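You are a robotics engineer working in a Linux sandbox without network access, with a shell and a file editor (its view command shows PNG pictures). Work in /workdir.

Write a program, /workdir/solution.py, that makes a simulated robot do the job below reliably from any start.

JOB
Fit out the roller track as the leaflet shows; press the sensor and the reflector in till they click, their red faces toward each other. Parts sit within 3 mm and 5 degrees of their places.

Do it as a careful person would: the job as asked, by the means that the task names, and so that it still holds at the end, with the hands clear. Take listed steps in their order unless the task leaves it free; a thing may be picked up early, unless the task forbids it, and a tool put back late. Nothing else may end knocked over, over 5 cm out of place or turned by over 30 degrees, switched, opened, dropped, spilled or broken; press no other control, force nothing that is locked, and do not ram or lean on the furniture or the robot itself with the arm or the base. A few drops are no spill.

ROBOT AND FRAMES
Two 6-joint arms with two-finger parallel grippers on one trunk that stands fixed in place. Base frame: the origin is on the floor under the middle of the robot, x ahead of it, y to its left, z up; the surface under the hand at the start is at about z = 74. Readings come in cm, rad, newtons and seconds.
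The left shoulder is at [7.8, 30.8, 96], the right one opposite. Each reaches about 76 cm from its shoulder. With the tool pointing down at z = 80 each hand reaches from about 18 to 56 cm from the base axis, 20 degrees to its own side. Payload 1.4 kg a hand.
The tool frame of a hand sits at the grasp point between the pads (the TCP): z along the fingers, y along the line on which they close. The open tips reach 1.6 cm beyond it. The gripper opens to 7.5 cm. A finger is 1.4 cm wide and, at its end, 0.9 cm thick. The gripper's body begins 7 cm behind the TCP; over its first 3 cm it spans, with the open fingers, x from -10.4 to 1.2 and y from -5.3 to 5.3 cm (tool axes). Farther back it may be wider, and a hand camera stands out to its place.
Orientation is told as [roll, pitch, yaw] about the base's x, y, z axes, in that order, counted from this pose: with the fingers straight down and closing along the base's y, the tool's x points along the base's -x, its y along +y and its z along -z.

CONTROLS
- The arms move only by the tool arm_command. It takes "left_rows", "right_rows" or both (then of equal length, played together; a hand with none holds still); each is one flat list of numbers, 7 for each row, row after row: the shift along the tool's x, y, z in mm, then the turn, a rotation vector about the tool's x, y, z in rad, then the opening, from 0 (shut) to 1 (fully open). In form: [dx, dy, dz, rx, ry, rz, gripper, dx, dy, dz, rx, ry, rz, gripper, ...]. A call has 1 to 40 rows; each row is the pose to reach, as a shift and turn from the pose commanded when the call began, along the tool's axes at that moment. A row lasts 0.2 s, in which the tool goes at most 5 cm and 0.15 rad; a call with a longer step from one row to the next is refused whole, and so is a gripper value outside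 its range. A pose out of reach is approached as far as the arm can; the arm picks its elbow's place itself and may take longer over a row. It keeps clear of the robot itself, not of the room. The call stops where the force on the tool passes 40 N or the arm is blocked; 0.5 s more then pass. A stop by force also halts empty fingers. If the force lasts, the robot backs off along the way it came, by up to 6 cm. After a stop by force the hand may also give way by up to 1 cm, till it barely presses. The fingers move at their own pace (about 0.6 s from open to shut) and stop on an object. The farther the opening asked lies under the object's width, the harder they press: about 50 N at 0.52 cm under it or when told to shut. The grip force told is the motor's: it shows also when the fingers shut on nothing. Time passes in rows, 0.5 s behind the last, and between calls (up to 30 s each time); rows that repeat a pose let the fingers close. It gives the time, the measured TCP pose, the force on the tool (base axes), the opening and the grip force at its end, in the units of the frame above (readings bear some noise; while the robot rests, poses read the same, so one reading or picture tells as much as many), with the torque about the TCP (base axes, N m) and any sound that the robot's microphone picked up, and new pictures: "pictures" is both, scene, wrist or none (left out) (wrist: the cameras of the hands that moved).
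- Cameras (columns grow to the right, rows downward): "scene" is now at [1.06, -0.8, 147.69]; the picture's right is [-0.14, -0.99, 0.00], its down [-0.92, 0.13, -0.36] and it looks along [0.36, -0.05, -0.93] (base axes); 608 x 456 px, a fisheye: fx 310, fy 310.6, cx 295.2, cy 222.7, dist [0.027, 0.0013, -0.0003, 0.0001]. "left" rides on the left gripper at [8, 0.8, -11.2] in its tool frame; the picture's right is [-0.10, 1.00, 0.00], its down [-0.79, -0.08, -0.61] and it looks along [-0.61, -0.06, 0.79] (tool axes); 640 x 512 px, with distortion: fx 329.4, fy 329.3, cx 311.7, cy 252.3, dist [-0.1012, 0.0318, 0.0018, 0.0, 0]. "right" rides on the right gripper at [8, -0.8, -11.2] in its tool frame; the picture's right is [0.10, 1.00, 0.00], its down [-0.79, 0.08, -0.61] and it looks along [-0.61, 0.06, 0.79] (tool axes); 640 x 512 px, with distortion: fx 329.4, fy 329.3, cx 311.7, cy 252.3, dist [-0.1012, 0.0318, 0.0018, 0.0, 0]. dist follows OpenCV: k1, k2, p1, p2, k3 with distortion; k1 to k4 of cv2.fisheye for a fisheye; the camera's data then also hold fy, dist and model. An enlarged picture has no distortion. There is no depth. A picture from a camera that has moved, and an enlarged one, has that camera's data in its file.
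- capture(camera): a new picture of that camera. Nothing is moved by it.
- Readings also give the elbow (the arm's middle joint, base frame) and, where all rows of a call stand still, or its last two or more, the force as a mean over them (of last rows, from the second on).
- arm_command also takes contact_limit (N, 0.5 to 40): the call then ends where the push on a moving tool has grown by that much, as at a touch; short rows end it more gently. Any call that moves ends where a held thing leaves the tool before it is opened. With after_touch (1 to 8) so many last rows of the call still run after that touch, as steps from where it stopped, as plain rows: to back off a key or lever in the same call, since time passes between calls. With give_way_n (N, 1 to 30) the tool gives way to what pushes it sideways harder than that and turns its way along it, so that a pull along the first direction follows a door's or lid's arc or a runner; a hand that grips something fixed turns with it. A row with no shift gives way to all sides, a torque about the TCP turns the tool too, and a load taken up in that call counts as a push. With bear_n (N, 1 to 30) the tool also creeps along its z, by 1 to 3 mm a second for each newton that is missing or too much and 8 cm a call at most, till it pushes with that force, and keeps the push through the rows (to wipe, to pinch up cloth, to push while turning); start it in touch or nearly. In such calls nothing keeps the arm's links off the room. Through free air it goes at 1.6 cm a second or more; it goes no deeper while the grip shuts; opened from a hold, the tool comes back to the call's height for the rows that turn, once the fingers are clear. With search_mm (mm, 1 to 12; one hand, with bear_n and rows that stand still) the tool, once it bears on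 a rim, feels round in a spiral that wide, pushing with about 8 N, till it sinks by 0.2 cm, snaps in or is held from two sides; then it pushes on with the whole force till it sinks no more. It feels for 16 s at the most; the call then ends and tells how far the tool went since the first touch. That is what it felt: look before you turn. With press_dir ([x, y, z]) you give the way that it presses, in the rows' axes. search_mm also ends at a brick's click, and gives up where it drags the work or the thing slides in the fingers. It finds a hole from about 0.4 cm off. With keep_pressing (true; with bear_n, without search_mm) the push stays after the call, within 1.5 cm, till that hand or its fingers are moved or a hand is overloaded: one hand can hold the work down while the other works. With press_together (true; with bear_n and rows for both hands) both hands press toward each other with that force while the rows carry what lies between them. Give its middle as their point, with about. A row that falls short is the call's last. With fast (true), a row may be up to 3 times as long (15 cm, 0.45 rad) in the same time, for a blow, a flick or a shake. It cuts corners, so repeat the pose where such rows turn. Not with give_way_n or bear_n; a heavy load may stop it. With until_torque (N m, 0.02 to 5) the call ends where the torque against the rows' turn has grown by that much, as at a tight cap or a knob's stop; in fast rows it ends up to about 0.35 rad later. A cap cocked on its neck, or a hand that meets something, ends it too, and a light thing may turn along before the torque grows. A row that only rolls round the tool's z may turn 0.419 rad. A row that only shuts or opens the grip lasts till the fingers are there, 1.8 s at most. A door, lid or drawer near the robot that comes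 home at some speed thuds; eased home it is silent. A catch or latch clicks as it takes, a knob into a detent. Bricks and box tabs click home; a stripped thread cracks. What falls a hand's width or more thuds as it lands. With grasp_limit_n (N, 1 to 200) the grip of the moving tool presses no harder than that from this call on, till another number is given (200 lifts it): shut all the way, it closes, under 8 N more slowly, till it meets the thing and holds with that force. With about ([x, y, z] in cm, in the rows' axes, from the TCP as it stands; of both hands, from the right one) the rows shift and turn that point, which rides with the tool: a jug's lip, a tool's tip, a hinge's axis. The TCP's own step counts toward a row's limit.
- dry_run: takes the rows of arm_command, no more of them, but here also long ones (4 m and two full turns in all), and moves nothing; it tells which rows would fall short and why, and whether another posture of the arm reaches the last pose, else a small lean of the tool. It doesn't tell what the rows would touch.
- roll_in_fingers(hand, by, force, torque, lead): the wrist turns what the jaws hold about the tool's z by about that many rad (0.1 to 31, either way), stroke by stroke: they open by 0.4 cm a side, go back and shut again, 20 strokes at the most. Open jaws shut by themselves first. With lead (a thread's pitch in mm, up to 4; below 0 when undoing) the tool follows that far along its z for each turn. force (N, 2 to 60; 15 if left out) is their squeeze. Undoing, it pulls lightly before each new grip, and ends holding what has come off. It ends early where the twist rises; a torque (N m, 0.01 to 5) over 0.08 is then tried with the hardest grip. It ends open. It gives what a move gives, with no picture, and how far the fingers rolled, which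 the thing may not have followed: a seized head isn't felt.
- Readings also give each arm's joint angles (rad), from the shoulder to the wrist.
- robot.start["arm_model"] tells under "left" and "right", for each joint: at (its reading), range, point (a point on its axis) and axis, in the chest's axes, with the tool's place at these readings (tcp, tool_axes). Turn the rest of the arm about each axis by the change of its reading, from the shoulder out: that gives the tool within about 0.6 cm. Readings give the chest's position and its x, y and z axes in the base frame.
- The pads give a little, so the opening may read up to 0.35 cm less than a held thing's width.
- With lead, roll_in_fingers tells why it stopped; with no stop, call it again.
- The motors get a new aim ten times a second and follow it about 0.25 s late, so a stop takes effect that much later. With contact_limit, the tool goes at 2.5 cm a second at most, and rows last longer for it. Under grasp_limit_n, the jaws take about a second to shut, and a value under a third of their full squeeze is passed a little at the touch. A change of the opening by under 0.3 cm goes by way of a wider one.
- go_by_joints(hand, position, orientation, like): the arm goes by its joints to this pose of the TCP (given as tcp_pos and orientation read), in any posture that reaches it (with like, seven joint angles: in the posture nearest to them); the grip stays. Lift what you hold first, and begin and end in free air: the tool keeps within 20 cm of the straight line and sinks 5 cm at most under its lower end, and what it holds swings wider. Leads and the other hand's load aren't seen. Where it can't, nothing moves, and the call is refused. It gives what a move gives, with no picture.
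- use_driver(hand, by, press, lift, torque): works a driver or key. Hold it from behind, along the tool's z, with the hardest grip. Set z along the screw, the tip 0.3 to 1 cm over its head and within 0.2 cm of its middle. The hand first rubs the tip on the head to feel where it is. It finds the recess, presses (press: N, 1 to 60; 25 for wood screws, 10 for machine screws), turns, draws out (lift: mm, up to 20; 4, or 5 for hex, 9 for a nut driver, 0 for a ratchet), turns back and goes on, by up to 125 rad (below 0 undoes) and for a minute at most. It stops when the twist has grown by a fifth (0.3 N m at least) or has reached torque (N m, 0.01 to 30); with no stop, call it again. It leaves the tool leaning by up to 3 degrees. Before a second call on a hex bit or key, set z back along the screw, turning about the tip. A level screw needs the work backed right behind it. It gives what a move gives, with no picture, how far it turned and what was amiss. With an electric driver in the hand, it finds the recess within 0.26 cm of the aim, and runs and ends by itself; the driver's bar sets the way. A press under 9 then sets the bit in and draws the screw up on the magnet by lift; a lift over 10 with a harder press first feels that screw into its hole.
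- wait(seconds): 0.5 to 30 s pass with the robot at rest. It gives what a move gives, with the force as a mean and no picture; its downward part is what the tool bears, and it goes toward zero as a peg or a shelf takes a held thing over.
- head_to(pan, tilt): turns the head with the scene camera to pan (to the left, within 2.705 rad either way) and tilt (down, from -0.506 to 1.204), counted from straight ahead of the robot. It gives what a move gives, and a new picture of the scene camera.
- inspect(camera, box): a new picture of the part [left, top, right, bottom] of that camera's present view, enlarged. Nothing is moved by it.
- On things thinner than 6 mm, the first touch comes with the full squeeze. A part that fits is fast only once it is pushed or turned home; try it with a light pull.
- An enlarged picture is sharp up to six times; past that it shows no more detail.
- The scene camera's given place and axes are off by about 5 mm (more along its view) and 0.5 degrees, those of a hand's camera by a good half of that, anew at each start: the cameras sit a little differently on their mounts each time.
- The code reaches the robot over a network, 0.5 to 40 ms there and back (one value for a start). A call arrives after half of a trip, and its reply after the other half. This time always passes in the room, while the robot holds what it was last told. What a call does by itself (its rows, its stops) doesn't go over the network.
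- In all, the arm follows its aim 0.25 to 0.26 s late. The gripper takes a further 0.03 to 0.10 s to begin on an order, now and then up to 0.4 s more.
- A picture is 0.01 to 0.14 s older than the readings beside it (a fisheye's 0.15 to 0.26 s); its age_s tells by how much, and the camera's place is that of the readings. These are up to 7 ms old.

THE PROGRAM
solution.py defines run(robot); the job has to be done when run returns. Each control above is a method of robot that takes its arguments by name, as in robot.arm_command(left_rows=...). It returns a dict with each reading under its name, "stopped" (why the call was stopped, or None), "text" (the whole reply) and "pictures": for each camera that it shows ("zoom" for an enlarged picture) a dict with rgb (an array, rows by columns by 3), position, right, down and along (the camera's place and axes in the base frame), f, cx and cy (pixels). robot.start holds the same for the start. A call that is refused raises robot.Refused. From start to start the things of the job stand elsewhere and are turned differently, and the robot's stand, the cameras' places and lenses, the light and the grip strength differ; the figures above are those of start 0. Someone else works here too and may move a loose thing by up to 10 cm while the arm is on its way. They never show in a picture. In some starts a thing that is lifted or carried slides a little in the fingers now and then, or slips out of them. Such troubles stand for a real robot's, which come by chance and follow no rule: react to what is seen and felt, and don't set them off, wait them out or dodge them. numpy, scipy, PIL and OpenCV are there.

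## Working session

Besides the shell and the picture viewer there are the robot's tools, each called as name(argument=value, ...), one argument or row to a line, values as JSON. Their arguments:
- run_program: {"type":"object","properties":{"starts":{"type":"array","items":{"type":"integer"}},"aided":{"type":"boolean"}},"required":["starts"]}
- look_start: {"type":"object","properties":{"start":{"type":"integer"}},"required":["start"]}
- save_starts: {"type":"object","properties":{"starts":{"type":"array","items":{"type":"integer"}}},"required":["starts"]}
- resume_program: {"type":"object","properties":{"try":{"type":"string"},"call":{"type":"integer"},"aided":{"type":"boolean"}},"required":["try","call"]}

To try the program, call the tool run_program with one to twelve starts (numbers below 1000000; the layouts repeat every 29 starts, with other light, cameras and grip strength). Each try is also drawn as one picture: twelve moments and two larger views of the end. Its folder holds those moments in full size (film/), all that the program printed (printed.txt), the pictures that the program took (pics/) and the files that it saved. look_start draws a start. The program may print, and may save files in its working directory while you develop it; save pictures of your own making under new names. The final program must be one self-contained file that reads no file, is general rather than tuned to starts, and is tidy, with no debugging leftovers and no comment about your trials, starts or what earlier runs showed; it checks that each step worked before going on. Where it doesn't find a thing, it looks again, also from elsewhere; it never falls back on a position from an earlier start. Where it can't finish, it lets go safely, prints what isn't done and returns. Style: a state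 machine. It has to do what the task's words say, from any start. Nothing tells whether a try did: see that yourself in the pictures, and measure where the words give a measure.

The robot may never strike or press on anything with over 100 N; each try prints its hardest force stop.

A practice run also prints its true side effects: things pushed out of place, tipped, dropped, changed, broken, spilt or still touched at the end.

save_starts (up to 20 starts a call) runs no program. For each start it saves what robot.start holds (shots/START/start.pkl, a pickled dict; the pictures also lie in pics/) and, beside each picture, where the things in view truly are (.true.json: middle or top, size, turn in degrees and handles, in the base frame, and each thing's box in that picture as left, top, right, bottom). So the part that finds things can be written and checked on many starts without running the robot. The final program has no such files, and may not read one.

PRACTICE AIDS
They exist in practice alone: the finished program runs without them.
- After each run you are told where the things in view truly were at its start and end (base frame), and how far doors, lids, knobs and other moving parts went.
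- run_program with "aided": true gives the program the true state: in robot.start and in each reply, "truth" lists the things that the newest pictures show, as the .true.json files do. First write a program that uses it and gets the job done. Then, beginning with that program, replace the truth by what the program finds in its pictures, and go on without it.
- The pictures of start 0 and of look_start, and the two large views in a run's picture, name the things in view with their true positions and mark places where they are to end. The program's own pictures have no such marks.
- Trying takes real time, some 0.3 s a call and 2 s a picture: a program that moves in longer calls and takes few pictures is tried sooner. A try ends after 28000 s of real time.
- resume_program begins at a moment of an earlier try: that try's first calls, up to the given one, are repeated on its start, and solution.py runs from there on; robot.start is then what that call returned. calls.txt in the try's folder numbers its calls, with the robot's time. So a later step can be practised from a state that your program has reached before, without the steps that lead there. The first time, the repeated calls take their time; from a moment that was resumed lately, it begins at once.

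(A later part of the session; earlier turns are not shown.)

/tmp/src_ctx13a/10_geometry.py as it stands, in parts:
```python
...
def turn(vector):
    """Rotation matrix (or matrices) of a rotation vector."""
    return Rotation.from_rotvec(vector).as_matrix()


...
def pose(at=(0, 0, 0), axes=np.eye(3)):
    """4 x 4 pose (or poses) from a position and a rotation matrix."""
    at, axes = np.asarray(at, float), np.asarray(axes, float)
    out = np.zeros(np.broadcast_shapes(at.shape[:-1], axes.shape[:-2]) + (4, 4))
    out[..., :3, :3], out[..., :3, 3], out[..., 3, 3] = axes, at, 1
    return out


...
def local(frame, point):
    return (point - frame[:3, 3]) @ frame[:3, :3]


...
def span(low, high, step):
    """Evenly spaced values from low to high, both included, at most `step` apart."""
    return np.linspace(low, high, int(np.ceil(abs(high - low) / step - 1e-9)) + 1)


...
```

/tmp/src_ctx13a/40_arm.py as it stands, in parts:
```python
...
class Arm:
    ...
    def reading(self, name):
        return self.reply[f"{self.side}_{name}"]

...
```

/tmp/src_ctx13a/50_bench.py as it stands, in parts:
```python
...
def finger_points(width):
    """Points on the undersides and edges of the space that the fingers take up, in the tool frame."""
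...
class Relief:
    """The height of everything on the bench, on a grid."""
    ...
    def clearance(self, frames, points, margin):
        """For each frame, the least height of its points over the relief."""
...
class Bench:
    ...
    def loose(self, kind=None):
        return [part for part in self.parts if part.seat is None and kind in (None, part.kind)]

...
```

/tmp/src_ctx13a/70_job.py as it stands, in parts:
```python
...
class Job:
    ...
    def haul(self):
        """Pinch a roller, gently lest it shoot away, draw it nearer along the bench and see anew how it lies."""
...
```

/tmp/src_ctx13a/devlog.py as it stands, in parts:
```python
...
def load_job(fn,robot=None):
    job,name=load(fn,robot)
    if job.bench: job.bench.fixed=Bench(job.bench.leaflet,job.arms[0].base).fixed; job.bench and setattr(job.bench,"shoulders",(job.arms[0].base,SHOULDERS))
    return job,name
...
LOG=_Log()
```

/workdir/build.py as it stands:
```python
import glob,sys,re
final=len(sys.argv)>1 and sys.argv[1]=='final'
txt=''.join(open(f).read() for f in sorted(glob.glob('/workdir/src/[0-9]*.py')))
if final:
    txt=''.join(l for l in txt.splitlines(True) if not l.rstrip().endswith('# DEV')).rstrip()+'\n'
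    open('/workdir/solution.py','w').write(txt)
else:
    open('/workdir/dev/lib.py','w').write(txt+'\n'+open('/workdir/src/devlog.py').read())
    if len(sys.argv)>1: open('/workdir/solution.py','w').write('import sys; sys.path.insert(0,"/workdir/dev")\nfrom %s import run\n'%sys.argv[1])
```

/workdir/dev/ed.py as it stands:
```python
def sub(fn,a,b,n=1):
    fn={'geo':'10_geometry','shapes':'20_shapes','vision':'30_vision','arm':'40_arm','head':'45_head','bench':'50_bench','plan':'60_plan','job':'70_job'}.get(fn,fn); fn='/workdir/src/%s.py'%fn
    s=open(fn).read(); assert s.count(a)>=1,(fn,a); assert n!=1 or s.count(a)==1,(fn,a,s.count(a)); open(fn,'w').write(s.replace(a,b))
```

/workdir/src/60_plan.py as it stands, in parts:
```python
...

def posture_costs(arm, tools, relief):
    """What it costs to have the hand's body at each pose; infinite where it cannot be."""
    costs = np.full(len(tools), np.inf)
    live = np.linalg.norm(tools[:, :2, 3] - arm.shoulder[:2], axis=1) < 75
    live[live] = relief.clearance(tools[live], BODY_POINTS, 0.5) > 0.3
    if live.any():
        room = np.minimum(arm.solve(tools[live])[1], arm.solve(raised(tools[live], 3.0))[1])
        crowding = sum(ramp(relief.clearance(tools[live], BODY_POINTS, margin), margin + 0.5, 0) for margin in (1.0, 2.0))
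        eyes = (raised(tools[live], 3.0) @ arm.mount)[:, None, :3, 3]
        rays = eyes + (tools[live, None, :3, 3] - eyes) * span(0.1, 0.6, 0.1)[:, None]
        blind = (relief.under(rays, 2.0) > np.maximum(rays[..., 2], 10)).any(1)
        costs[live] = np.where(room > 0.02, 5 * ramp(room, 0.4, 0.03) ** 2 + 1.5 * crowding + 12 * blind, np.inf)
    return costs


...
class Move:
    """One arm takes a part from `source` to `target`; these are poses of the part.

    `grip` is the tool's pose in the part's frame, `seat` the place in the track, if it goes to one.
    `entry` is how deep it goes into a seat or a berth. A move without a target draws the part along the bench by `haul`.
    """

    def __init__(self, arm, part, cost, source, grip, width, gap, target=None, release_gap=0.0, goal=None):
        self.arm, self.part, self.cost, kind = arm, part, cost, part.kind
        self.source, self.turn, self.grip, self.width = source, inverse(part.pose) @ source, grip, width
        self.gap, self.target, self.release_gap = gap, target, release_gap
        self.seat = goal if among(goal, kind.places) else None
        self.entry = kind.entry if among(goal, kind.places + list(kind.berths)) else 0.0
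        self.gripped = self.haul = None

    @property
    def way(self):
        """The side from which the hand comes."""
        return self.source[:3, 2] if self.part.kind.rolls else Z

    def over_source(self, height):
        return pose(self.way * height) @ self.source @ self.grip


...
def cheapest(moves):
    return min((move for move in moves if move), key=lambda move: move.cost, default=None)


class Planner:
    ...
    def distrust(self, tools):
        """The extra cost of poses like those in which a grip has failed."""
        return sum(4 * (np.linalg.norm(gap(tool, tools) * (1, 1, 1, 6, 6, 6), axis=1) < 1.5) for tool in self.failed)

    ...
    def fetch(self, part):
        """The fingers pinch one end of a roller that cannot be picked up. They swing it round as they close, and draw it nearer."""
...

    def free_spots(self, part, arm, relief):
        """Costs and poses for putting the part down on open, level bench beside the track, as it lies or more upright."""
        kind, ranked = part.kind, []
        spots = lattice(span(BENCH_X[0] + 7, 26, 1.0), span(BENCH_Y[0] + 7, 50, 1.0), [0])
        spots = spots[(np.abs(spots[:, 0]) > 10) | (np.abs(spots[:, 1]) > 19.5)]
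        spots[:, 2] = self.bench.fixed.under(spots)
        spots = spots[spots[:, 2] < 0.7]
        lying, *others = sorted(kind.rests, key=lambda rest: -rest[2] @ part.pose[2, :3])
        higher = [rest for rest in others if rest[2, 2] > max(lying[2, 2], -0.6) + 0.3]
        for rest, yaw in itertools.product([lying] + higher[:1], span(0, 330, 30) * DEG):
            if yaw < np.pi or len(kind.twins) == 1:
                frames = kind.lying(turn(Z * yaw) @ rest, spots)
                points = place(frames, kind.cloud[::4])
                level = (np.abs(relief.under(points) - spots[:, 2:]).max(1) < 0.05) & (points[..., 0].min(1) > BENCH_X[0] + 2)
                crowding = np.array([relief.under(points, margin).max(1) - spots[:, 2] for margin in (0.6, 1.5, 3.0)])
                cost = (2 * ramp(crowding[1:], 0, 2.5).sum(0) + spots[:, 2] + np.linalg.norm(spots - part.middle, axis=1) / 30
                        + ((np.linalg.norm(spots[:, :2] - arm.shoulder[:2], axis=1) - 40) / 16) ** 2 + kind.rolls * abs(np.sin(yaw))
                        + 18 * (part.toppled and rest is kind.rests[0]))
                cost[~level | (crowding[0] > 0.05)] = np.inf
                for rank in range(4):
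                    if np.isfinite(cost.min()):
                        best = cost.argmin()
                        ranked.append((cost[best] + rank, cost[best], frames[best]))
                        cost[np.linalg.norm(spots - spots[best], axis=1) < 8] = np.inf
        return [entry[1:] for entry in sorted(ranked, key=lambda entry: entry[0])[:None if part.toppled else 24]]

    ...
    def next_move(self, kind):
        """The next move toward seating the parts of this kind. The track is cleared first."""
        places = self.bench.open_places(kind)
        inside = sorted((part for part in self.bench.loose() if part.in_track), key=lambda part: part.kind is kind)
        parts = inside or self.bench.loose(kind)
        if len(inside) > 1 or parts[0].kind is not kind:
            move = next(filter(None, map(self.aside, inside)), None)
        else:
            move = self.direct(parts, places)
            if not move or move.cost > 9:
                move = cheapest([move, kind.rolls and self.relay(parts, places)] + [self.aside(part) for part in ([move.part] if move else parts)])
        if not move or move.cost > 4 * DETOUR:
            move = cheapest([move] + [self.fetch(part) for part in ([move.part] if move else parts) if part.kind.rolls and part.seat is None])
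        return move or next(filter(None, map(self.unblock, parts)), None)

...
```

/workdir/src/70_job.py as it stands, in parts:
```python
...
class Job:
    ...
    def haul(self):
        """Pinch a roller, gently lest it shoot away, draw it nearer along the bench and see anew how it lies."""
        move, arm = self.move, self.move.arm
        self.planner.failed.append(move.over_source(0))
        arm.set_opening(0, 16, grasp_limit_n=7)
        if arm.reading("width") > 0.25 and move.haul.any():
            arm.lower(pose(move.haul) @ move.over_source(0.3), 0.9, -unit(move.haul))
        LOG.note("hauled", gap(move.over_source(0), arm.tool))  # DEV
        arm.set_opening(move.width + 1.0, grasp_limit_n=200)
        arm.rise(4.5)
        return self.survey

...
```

```bash
cd /workdir/dev && python - <<'E'
from ed import sub
sub('plan','''

def posture_costs''','''SHOVES = np.array([pose((side, -15.7, -0.3), turn(Z * yaw * DEG) @ TOOL_DOWN @ turn(Y * pitch * DEG)) @ pose(-Z * TIP)
                   for side, yaw, pitch in itertools.product((0, -0.4, 0.4), span(-180, 0, 30), span(-45, 45, 7.5))])


def posture_costs''')
sub('plan','''    def free_spots(self''','''    def shove(self, part, other):
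        """The shut fingers push a guide along by its end, till it no longer lies flush beside the other one."""
        relief, itself, fingers, moves = self.bench.relief(part), Relief([part.thing]), finger_points(0.3), []
        for arm, source in itertools.product(self.arms, part.pose @ part.kind.twins[:2]):
            beside, ahead, _ = local(source, other.middle)
            steps = pose(np.outer(np.linspace(0, 9.5 + ahead, 12), source[:3, 1]))
            slides, tools = steps @ source, steps[:, None] @ source @ SHOVES
            if abs(beside) < 3.2 and abs(ahead) < 6.5 and slides[-1, 0, 3] > BENCH_X[0] + 9 and relief.clearance(slides, 0.8 * part.kind.cloud, 0).min() > -0.1:
                costs = posture_costs(arm, tools[0], relief) + posture_costs(arm, tools[-1], relief) + self.distrust(tools[0]) + 8 * SHOVES[:, 2, 2] + 8
                for margin, cost in ((0.15, np.inf), (0.5, 3.0)):
                    costs[np.minimum(relief.clearance(tools, fingers, margin).min(0), itself.clearance(tools[0], fingers, 0.5)) < 0.1] += cost
                moves.append(Move(arm, part, costs.min() + 3 * DETOUR + 0.5 * ahead, source, SHOVES[costs.argmin()], 0.0, 0.1))
                moves[-1].haul = steps[-1, :3, 3]
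        return cheapest(move for move in moves if np.isfinite(move.cost))

    def free_spots(self''')
sub('plan','''            move = cheapest([move] + [self.fetch(part) for part in ([move.part] if move else parts) if part.kind.rolls and part.seat is None])
''','''            fetches = [self.fetch(part) for part in ([move.part] if move else parts) if part.kind.rolls and part.seat is None]
            move = cheapest([move] + fetches + [self.shove(*pair) for pair in itertools.permutations(parts, 2) if pair[0].kind is pair[1].kind is GUIDE])
''')
sub('plan','''A move without a target draws the part along the bench by `haul`.''','''A move without a target slides the part along the bench by `haul`.''')
sub('job','''        """Pinch a roller, gently lest it shoot away, draw it nearer along the bench and see anew how it lies."""''','''        """Slide a part along the bench and see anew how it lies. A roller is pinched for it, gently lest it shoot away."""''')
sub('job','''        if arm.reading("width") > 0.25 and move.haul.any():''','''        if move.haul.any() and (arm.reading("width") > 0.25 or not move.part.kind.rolls):''')
E
cd .. && python build.py go && grep -n "def move" -A8 src/devlog.py && cd dev && cat > shove_t.py <<'E'
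from tk import *
import lib
lib.LOG.w=print
job,name=load_job('/workdir/runs/048_start204/dbg/s0399_choose.pkl')
a,b=job.bench.loose(GUIDE)
print(a.pose[:3,3],b.pose[:3,3])
for p,q in ((a,b),(b,a)):
    t=time.time(); m=job.planner.shove(p,q); print(time.time()-t)
    if m: print(m.arm.side,m.cost,m.haul.round(1),m.over_source(0).round(2))
t=time.time(); m=job.planner.next_move(GUIDE); print(time.time()-t); lib.LOG.move(m)
m.part.pose=pose(m.haul*(1-1/np.linalg.norm(m.haul)))@m.part.pose
m=job.planner.next_move(GUIDE); lib.LOG.move(m)
E
python shove_t.py
```

```text
51:    def move(s,m):
52-        t=m.source@m.grip; T=m.source if m.target is None else m.target; u=T@m.grip
53-        g=m.grip; d=(m.part.kind.middle[2]-g[2,3])/g[2,2]
54-        s.w('  MOVE %s %s from %s to %s%s cost %.1f tilt %d/%d spin %d pad %s depth %.2f gap %.2f/%.2f'%(m.part.kind.name,m.arm.side,_f(m.part.middle,1),_f(T[:3,3],1),' SWING %.0f haul %.0f'%(np.degrees(np.arcsin(m.turn[1,0])),np.linalg.norm(m.haul)) if m.target is None else ' ASIDE'*(m.seat is None),m.cost,np.arccos(min(1,-t[2,2]))/DEG,np.arccos(min(1,-u[2,2]))/DEG,np.arcsin(m.source[2,1])/DEG,_f((g[:3,3]+d*g[:3,2])[:2],1),d,m.gap,m.release_gap))
55-    def fit(s,name,v,sh,f):
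56-        s.n+=1; s.w('  f%03d %s e%.2f p%.2f s%.2f at%s%s sd%s'%(s.n,name,f.edges,f.paint,f.share,_f(f.pose[:3,3]),_f(turn_vector(f.pose[:3,:3])/DEG,1),_f(np.sqrt(np.diag(f.covariance))[:3],3)))
57-        if s.on:
58-            i=sh.edges_seen(local(f.pose,v.eye)); P=place(f.pose,sh.points[i]); P=P[v.shows(P)]
59-            _pk.dump(dict(name=name,jpg=cv2.imencode('.png',v.rgb)[1] if v.rgb.shape[1]<800 else cv2.imencode('.jpg',v.rgb)[1],uv=v.project(P)[0],camera=v.camera,f=v.f,centre=v.centre,tint=v.tint,pose=f.pose,
[  5.25 -27.93   0.98] [  6.65 -30.36   0.98]
0.20675182342529297
right 12.841352201848231 [11.  -0.3  0.1] [[ -0.03  -1.     0.01 -10.44]
 [ -1.     0.03  -0.   -27.12]
 [  0.    -0.01  -1.     2.24]
 [  0.     0.     0.     1.  ]]
0.17582035064697266
right 11.60644008709299 [ 8.1 -0.1  0. ] [[ -0.01  -1.     0.01  -9.06]
 [ -0.99   0.01   0.13 -30.87]
 [ -0.13  -0.01  -0.99   2.23]
 [  0.     0.     0.     1.  ]]
0.4765181541442871
  MOVE side guide right from [6.7 -30.4 1.0] to [6.7 -30.4 1.0] SWING 0 haul 8 cost 11.6 tilt 7/7 spin 0 pad [0.4 -15.7] depth 1.35 gap 0.10/0.00
  MOVE side guide right from [5.2 -27.9 1.0] to [-5.2 1.3 6.4] cost 5.9 tilt 22/22 spin 0 pad [0.0 -7.0] depth 1.35 gap 1.30/1.30
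```

```bash
cd /workdir && grep -n "" runs/048_start218/log.txt | sed -n '1003,1110p' | grep -v "  c[0-9]" | cut -c1-140; echo; grep -n "" runs/048_start230/log.txt | sed -n '615,680p' | cut -c1-140;  echo; grep -n "" runs/048_start210/log.txt | sed -n '920,995p' | grep -v "  c[0-9]" | cut -c1-140
```

```text
1003:  MOVE reflector right from [1.4 -38.5 3.8] to [7.4 -10.7 6.2] cost 7.9 tilt 30/29 spin 0 pad [0.0 1.6] depth 2.62 gap 1.30/1.30
1004:== approach call 673 t 1309 real 1702
1006:  f222 locate e0.68 p1.00 s0.13 at[-0.06 -0.47 -0.36][-0.5 0.2 -0.3] sd[0.051 0.014 0.217]
1007:  f223 part reflector e0.54 p0.77 s1.00 at[1.35 -38.38 1.64][-0.3 0.4 -177.1] sd[0.025 0.027 0.059]
1008:== grasp call 675 t 1314 real 1705
1010:  f224 locate e0.69 p1.00 s0.13 at[-0.00 0.11 -0.04][-0.0 -0.4 0.1] sd[0.044 0.012 0.219]
1011:  f225 part reflector e0.63 p0.76 s1.00 at[1.41 -38.36 1.63][-0.4 0.5 -177.9] sd[0.027 0.028 0.058]
1021:  # at grip [-0.05 -0.05 0.06][-0.0 0.1 0.0]
1023:== carry call 687 t 1333 real 1715
1029:== align call 692 t 1348 real 1726
1030:  f226 locate e0.63 p1.00 s0.11 at[0.19 0.18 0.08][0.3 -0.1 -0.3] sd[0.014 0.014 0.039]
1031:  f227 held reflector e0.50 p0.84 s0.20 at[7.69 -11.23 9.50][-0.1 -0.3 -0.2] sd[0.063 0.033 0.137]
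1032:  # SETBACK the reflector is hard to see in the hand
1033:  # align [-0.23 0.44 -1.20][1.0 0.1 0.1]
1038:  f228 locate e0.75 p1.00 s0.07 at[-0.15 0.17 0.11][0.1 0.1 0.2] sd[0.014 0.016 0.052]
1039:  f229 held reflector e0.54 p0.86 s0.19 at[7.64 -11.17 8.35][-2.6 -0.3 -0.2] sd[0.144 0.033 0.170]
1040:  # SETBACK the reflector is hard to see in the hand
1041:  # align [-0.17 0.26 -0.73][0.0 0.3 0.1]
1044:  # at entry [0.06 0.03 0.02][0.0 -0.3 0.2]
1045:== insert call 700 t 1358 real 1735
1052:  # inserted [0.04 -0.05 0.09][0.0 -0.1 -0.0]
1053:  # inserted [0.04 -0.05 0.09][0.0 -0.1 -0.0]
1054:  # inserted [0.04 -0.05 0.09][0.0 -0.1 -0.0]
1056:  f230 locate e0.60 p1.00 s0.06 at[0.02 0.07 0.02][0.2 -0.3 0.1] sd[0.012 0.023 0.034]
1057:  f231 held reflector e0.54 p0.84 s0.26 at[7.33 -10.92 6.79][-5.2 0.4 -0.5] sd[0.130 0.204 0.143]
1058:  # seen [0.07 0.22 -0.59][5.2 -0.4 0.5]
1059:== back_out call 708 t 1369 real 1743
1061:  # SETBACK the reflector did not go in
1062:== align call 709 t 1372 real 1745
1063:  f232 locate e0.71 p1.00 s0.09 at[0.12 -0.20 0.01][-0.2 -0.1 -0.0] sd[0.012 0.020 0.039]
1064:  f233 held reflector e0.56 p0.88 s0.27 at[7.52 -10.69 8.32][1.0 0.4 -0.3] sd[0.090 0.031 0.167]
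1065:  # align [-0.15 0.05 -0.23][-1.0 -0.4 0.3]
1071:  f234 locate e0.58 p1.00 s0.06 at[-0.13 0.15 0.01][0.1 0.1 -0.0] sd[0.014 0.025 0.052]
1072:  f235 held reflector e0.49 p0.84 s0.20 at[7.46 -10.92 7.49][-0.3 0.2 0.0] sd[0.063 0.034 0.129]
1073:  # SETBACK the reflector is hard to see in the hand
1074:  # align [-0.07 0.19 -0.22][0.3 -0.2 -0.1]
1078:  # at entry [-0.04 0.00 0.01][0.1 0.5 0.2]
1079:== insert call 719 t 1385 real 1756
1085:  # inserted [-0.05 -0.14 -0.91][-0.5 0.4 -0.2]
1093:  # inserted [0.02 0.04 -0.09][0.1 -0.3 0.1]
1094:  # inserted [0.02 0.04 -0.09][0.1 -0.3 0.1]
1096:  f236 locate e0.63 p1.00 s0.06 at[-0.03 0.02 -0.03][0.1 -0.0 0.1] sd[0.013 0.024 0.036]
1097:  f237 held reflector e0.55 p0.82 s0.20 at[7.36 -10.65 6.28][0.2 -0.1 -0.2] sd[0.057 0.027 0.128]
1098:  # seen [0.05 -0.06 -0.10][-0.3 0.1 0.1]
1099:== press call 733 t 1412 real 1772
1101:== release call 734 t 1414 real 1773
1105:== check call 737 t 1421 real 1777
1106:  f238 locate e0.77 p1.00 s0.11 at[0.19 -0.16 0.00][-0.2 -0.1 -0.2] sd[0.011 0.017 0.041]
1107:  f239 part reflector e0.76 p0.76 s1.00 at[7.42 -10.74 6.05][-0.2 -0.1 2.3] sd[0.022 0.023 0.058]
1108:  # placed [-0.02 0.04 0.15][0.2 0.1 -2.3]
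1109:== choose call 738 t 1421 real 1778
1110:== verify call 738 t 1421 real 1778

615:  f144 part side guide e0.81 p0.94 s0.72 at[4.34 -27.70 0.92][-0.2 0.4 90.1] sd[0.034 0.007 0.048]
616:  c394 r n6  at[-0.11 -27.70 4.33] lag[-0.04 -0.07 -0.18] w2.11 F[-3 -1 2] 
617:  c395 r n6  at[-0.01 -27.69 3.83] lag[-0.08 -0.08 -0.27] w2.11 F[1 -0 1] 
618:  c396 r n5  at[-0.07 -27.73 3.26] lag[-0.03 -0.05 -0.22] w2.11 F[4 1 0] 
619:  c397 r n6  at[0.03 -27.67 2.92] lag[-0.08 -0.09 -0.18] w2.11 F[3 1 1] 
620:  c398 r n6  at[-0.05 -27.74 2.66] lag[-0.03 -0.05 -0.22] w2.11 F[-1 -1 2] 
621:  c399 r n6  at[0.02 -27.67 2.41] lag[-0.07 -0.09 -0.27] w2.11 F[0 0 1] 
622:  c400 r n5  at[-0.00 -27.76 2.04] lag[-0.06 -0.02 -0.19] w2.11 F[5 2 -1] 
623:  # at grip [-0.01 0.06 0.08][0.0 -0.1 0.2]
624:  c401 r n4  at[-0.02 -27.78 1.99] lag[-0.04 0.00 -0.14] w1.49 F[1 1 2] 
625:== carry call 401 t 726 real 983
626:  c402 r n7  at[-0.49 -27.92 3.96] lag[0.42 0.14 0.39] w1.49 F[0 0 -3] 
627:  c403 r n4  at[-0.60 -27.23 8.31] lag[0.42 0.19 0.42] w1.49 F[0 -1 -5] 
628:  c404 r n29  at[5.19 -3.20 13.55] lag[0.01 0.13 0.11] w1.49 F[-8 -7 -3] 
629:  c405 r n4  at[5.13 -3.26 10.23] lag[0.07 0.19 0.43] w1.49 F[4 4 -0] 
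630:== align call 405 t 737 real 992
631:  f145 locate e0.67 p1.00 s0.15 at[0.03 0.01 0.05][0.2 -0.0 0.0] sd[0.014 0.013 0.018]
632:  f146 held side guide e0.71 p0.98 s0.46 at[5.13 0.74 8.78][-6.1 -1.4 0.2] sd[0.013 0.088 0.128]
633:  # align [0.08 0.43 -0.72][6.1 1.4 -0.2]
634:  c407 r n5  at[5.00 -2.86 10.32] lag[0.25 0.23 0.70] w1.49 F[-8 -8 -2] 
635:  c408 r n6  at[5.12 -2.83 10.15] lag[0.24 0.23 0.43] w1.49 F[-2 -1 -2] 
636:  c409 r n6  at[5.26 -2.74 10.17] lag[0.13 0.14 -0.04] w1.49 F[-1 -1 -0] 
637:  c410 r n6  at[5.27 -2.74 9.65] lag[0.07 0.10 0.03] w1.49 F[6 8 0] 
638:  c411 r n3  at[5.22 -2.77 9.49] lag[0.06 0.08 0.01] w1.49 F[6 6 -1] 
639:  f147 locate e0.67 p1.00 s0.13 at[0.10 0.01 -0.00][0.2 -0.2 -0.2] sd[0.012 0.013 0.015]
640:  f148 held side guide e0.73 p0.95 s0.45 at[5.09 1.60 8.27][1.2 1.6 -0.0] sd[0.013 0.062 0.076]
641:  # align [0.07 -0.28 -0.48][-1.2 -1.6 0.0]
642:  c413 r n7  at[5.09 -2.88 9.16] lag[0.18 0.07 0.14] w1.49 F[-5 -6 1] 
643:  c414 r n5  at[5.22 -2.99 9.14] lag[0.13 0.10 0.00] w1.49 F[3 2 1] 
644:  c415 r n4  at[5.20 -3.01 9.10] lag[0.15 0.11 -0.09] w1.49 F[4 3 1] 
645:  # at entry [0.03 0.00 -0.09][0.1 -0.1 -0.0]
646:== insert call 415 t 751 real 1008
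647:  c416 r n6  at[5.20 -3.04 9.08] lag[0.17 0.14 -0.37] w1.49 F[4 4 3] 
648:  c417 r n6  at[5.20 -3.01 9.06] lag[0.19 0.13 -0.65] w1.49 F[4 5 3] 
649:  c418 r n6  at[5.21 -3.03 9.05] lag[0.20 0.15 -0.94] w1.49 F[4 4 4] 
650:  # inserted [0.02 0.02 -1.35][0.0 0.4 0.1]
651:  c419 r n3  at[5.28 -3.11 9.07] lag[0.12 0.23 -0.32] w1.49 F[-5 -5 -1] 
652:  c420 r n39  at[5.33 -3.01 9.05] lag[0.07 0.13 -0.30] w1.49 F[2 1 2] 
653:  c421 r n6  at[5.35 -3.04 9.03] lag[-0.01 0.17 -0.58] w1.49 F[-0 -2 2] 
654:  c422 r n6  at[5.31 -3.01 9.02] lag[-0.03 0.16 -0.87] w1.49 F[-4 -3 3] 
655:  # inserted [-0.08 0.00 -1.31][-0.0 0.6 0.1]
656:  c423 r n2  at[5.25 -2.93 9.12] lag[0.02 0.08 -0.41] w1.49 F[5 6 1] 
657:  c424 r n39  at[5.21 -3.16 8.17] lag[0.07 0.31 0.55] w1.49 F[3 4 -1] 
658:  c425 r n6  at[5.16 -3.11 8.12] lag[0.13 0.35 0.29] w1.49 F[4 3 1] 
659:  c426 r n6  at[5.14 -3.10 8.08] lag[0.19 0.40 0.03] w1.49 F[3 4 1] 
660:  c427 r n6  at[5.19 -3.14 8.08] lag[0.19 0.50 -0.26] w1.49 F[3 3 2] 
661:  c428 r n6  at[5.17 -3.13 8.10] lag[0.23 0.57 -0.58] w1.49 F[3 4 3] 
662:  c429 r n6  at[5.13 -3.08 8.03] lag[0.31 0.60 -0.81] w1.49 F[2 0 5] 
663:  # inserted [0.10 0.08 -0.32][0.1 0.1 -0.0]
664:  c430 r n40  at[5.20 -3.14 7.97] lag[0.24 0.65 -0.75] w1.49 F[2 2 1] 
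665:  f149 locate e0.66 p1.00 s0.12 at[-0.13 0.09 -0.05][0.1 0.1 0.2] sd[0.014 0.014 0.016]
666:  f150 held side guide e0.67 p0.96 s0.47 at[5.31 1.02 6.77][-1.0 -0.7 0.0] sd[0.032 0.053 0.065]
667:  # seen [-0.11 0.28 -0.37][1.0 0.7 -0.0]
668:== release call 431 t 796 real 1044
669:  c432 r n3  at[5.33 -3.30 8.05] lag[0.03 0.20 -0.17] w1.49 F[1 0 1] 
670:  c433 r n4  at[5.31 -3.28 8.04] lag[0.05 0.18 -0.16] w4.19 F[1 1 0] 
671:  c434 r n13  at[5.32 -3.24 12.97] lag[0.04 0.13 0.41] w4.19 F[-1 -1 -2] 
672:== check call 434 t 802 real 1048
673:  f151 locate e0.68 p1.00 s0.22 at[0.03 -0.04 0.06][-0.2 0.1 -0.1] sd[0.012 0.011 0.017]
674:  f152 part side guide e0.77 p0.91 s0.89 at[5.34 1.11 7.34][1.7 0.5 -0.3] sd[0.073 0.047 0.083]
675:  # placed [-0.14 0.19 -0.94][-1.7 -0.5 0.3]
676:  # SETBACK the side guide does not sit right
677:== choose call 435 t 802 real 1051
678:  MOVE side guide left from [5.3 1.1 7.3] to [5.2 1.3 6.4] cost 0.9 tilt 9/7 spin -1 pad [0.0 -3.2] depth 1.20 gap 1.30/1.30
679:== approach call 435 t 802 real 1052
680:  c436 r n29  at[-28.63 -63.00 26.06] lag[-0.00 0.19 0.07] w4.19 F[0 -2 -0] 

920:== carry call 594 t 1143 real 1439
924:== align call 597 t 1150 real 1446
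925:  f207 locate e0.67 p1.00 s0.07 at[0.01 0.16 0.09][0.1 -0.2 0.2] sd[0.027 0.015 0.045]
926:  f208 held reflector e0.79 p0.74 s0.81 at[7.30 -11.02 9.26][-0.1 -0.2 -0.2] sd[0.045 0.014 0.049]
927:  # align [0.11 0.31 -1.16][0.1 0.2 0.2]
931:  f209 locate e0.67 p1.00 s0.06 at[-0.02 -0.01 -0.04][0.1 -0.1 0.1] sd[0.025 0.016 0.043]
932:  f210 held reflector e0.72 p0.75 s0.82 at[7.40 -10.68 8.14][-0.1 0.0 0.1] sd[0.047 0.014 0.052]
933:  # align [0.00 -0.03 -0.84][0.1 -0.0 -0.1]
939:  # at entry [-0.01 -0.07 -0.05][-0.0 -0.0 -0.1]
940:== insert call 607 t 1164 real 1461
944:  # inserted [-0.11 -0.07 -0.93][-0.2 0.4 0.0]
949:  # inserted [0.00 -0.14 -0.90][-0.1 0.3 -0.0]
954:  # inserted [-0.06 -0.07 -0.91][-0.2 0.4 0.1]
955:  f211 locate e0.59 p1.00 s0.05 at[0.02 -0.11 -0.05][0.0 -0.1 -0.0] sd[0.034 0.019 0.053]
956:  f212 held reflector e0.74 p0.76 s0.83 at[7.52 -10.50 7.10][0.3 -0.2 -0.3] sd[0.048 0.015 0.052]
957:  # seen [-0.12 -0.20 -0.90][-0.3 0.2 0.3]
958:== back_out call 619 t 1195 real 1488
960:  # SETBACK the reflector did not go in
961:== align call 620 t 1198 real 1490
962:  f213 locate e0.66 p1.00 s0.07 at[0.06 0.00 0.03][-0.1 -0.1 -0.2] sd[0.025 0.016 0.043]
963:  f214 held reflector e0.70 p0.77 s0.81 at[7.14 -10.64 8.64][-0.2 1.2 0.1] sd[0.046 0.014 0.053]
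964:  # align [0.20 -0.07 -0.54][0.2 -1.2 -0.1]
971:  f215 locate e0.66 p1.00 s0.06 at[0.07 -0.11 0.01][0.0 -0.0 -0.1] sd[0.024 0.016 0.039]
972:  f216 held reflector e0.73 p0.73 s0.82 at[7.46 -10.64 7.99][0.2 -0.5 -0.0] sd[0.047 0.014 0.051]
973:  # align [-0.04 -0.05 -0.69][-0.2 0.5 0.0]
978:  # at entry [0.06 0.00 -0.08][0.0 0.1 -0.0]
979:== insert call 632 t 1214 real 1503
986:  # inserted [-0.03 0.00 -0.03][0.0 0.2 0.1]
987:  # inserted [-0.03 0.00 -0.03][0.0 0.2 0.1]
988:  # inserted [-0.03 0.00 -0.03][0.0 0.2 0.1]
989:== release call 638 t 1223 real 1510
993:== check call 641 t 1229 real 1513
994:  f217 locate e0.63 p1.00 s0.06 at[0.02 -0.02 -0.03][-0.0 0.2 -0.1] sd[0.031 0.020 0.061]
995:  f218 part reflector e0.74 p0.80 s0.90 at[7.44 -10.71 6.26][0.1 0.1 -0.0] sd[0.037 0.018 0.052]
```

```bash
cd /workdir; cat dev/cfg.json; python build.py go; wc -l src/*; ls
```

```text
{}
   100 src/10_geometry.py
   223 src/20_shapes.py
   357 src/30_vision.py
   263 src/40_arm.py
    56 src/45_head.py
   348 src/50_bench.py
   330 src/60_plan.py
   529 src/70_job.py
    66 src/devlog.py
  2272 total
build.py
dev
pics
runs
shots
solution.py
src
start0
tools
```

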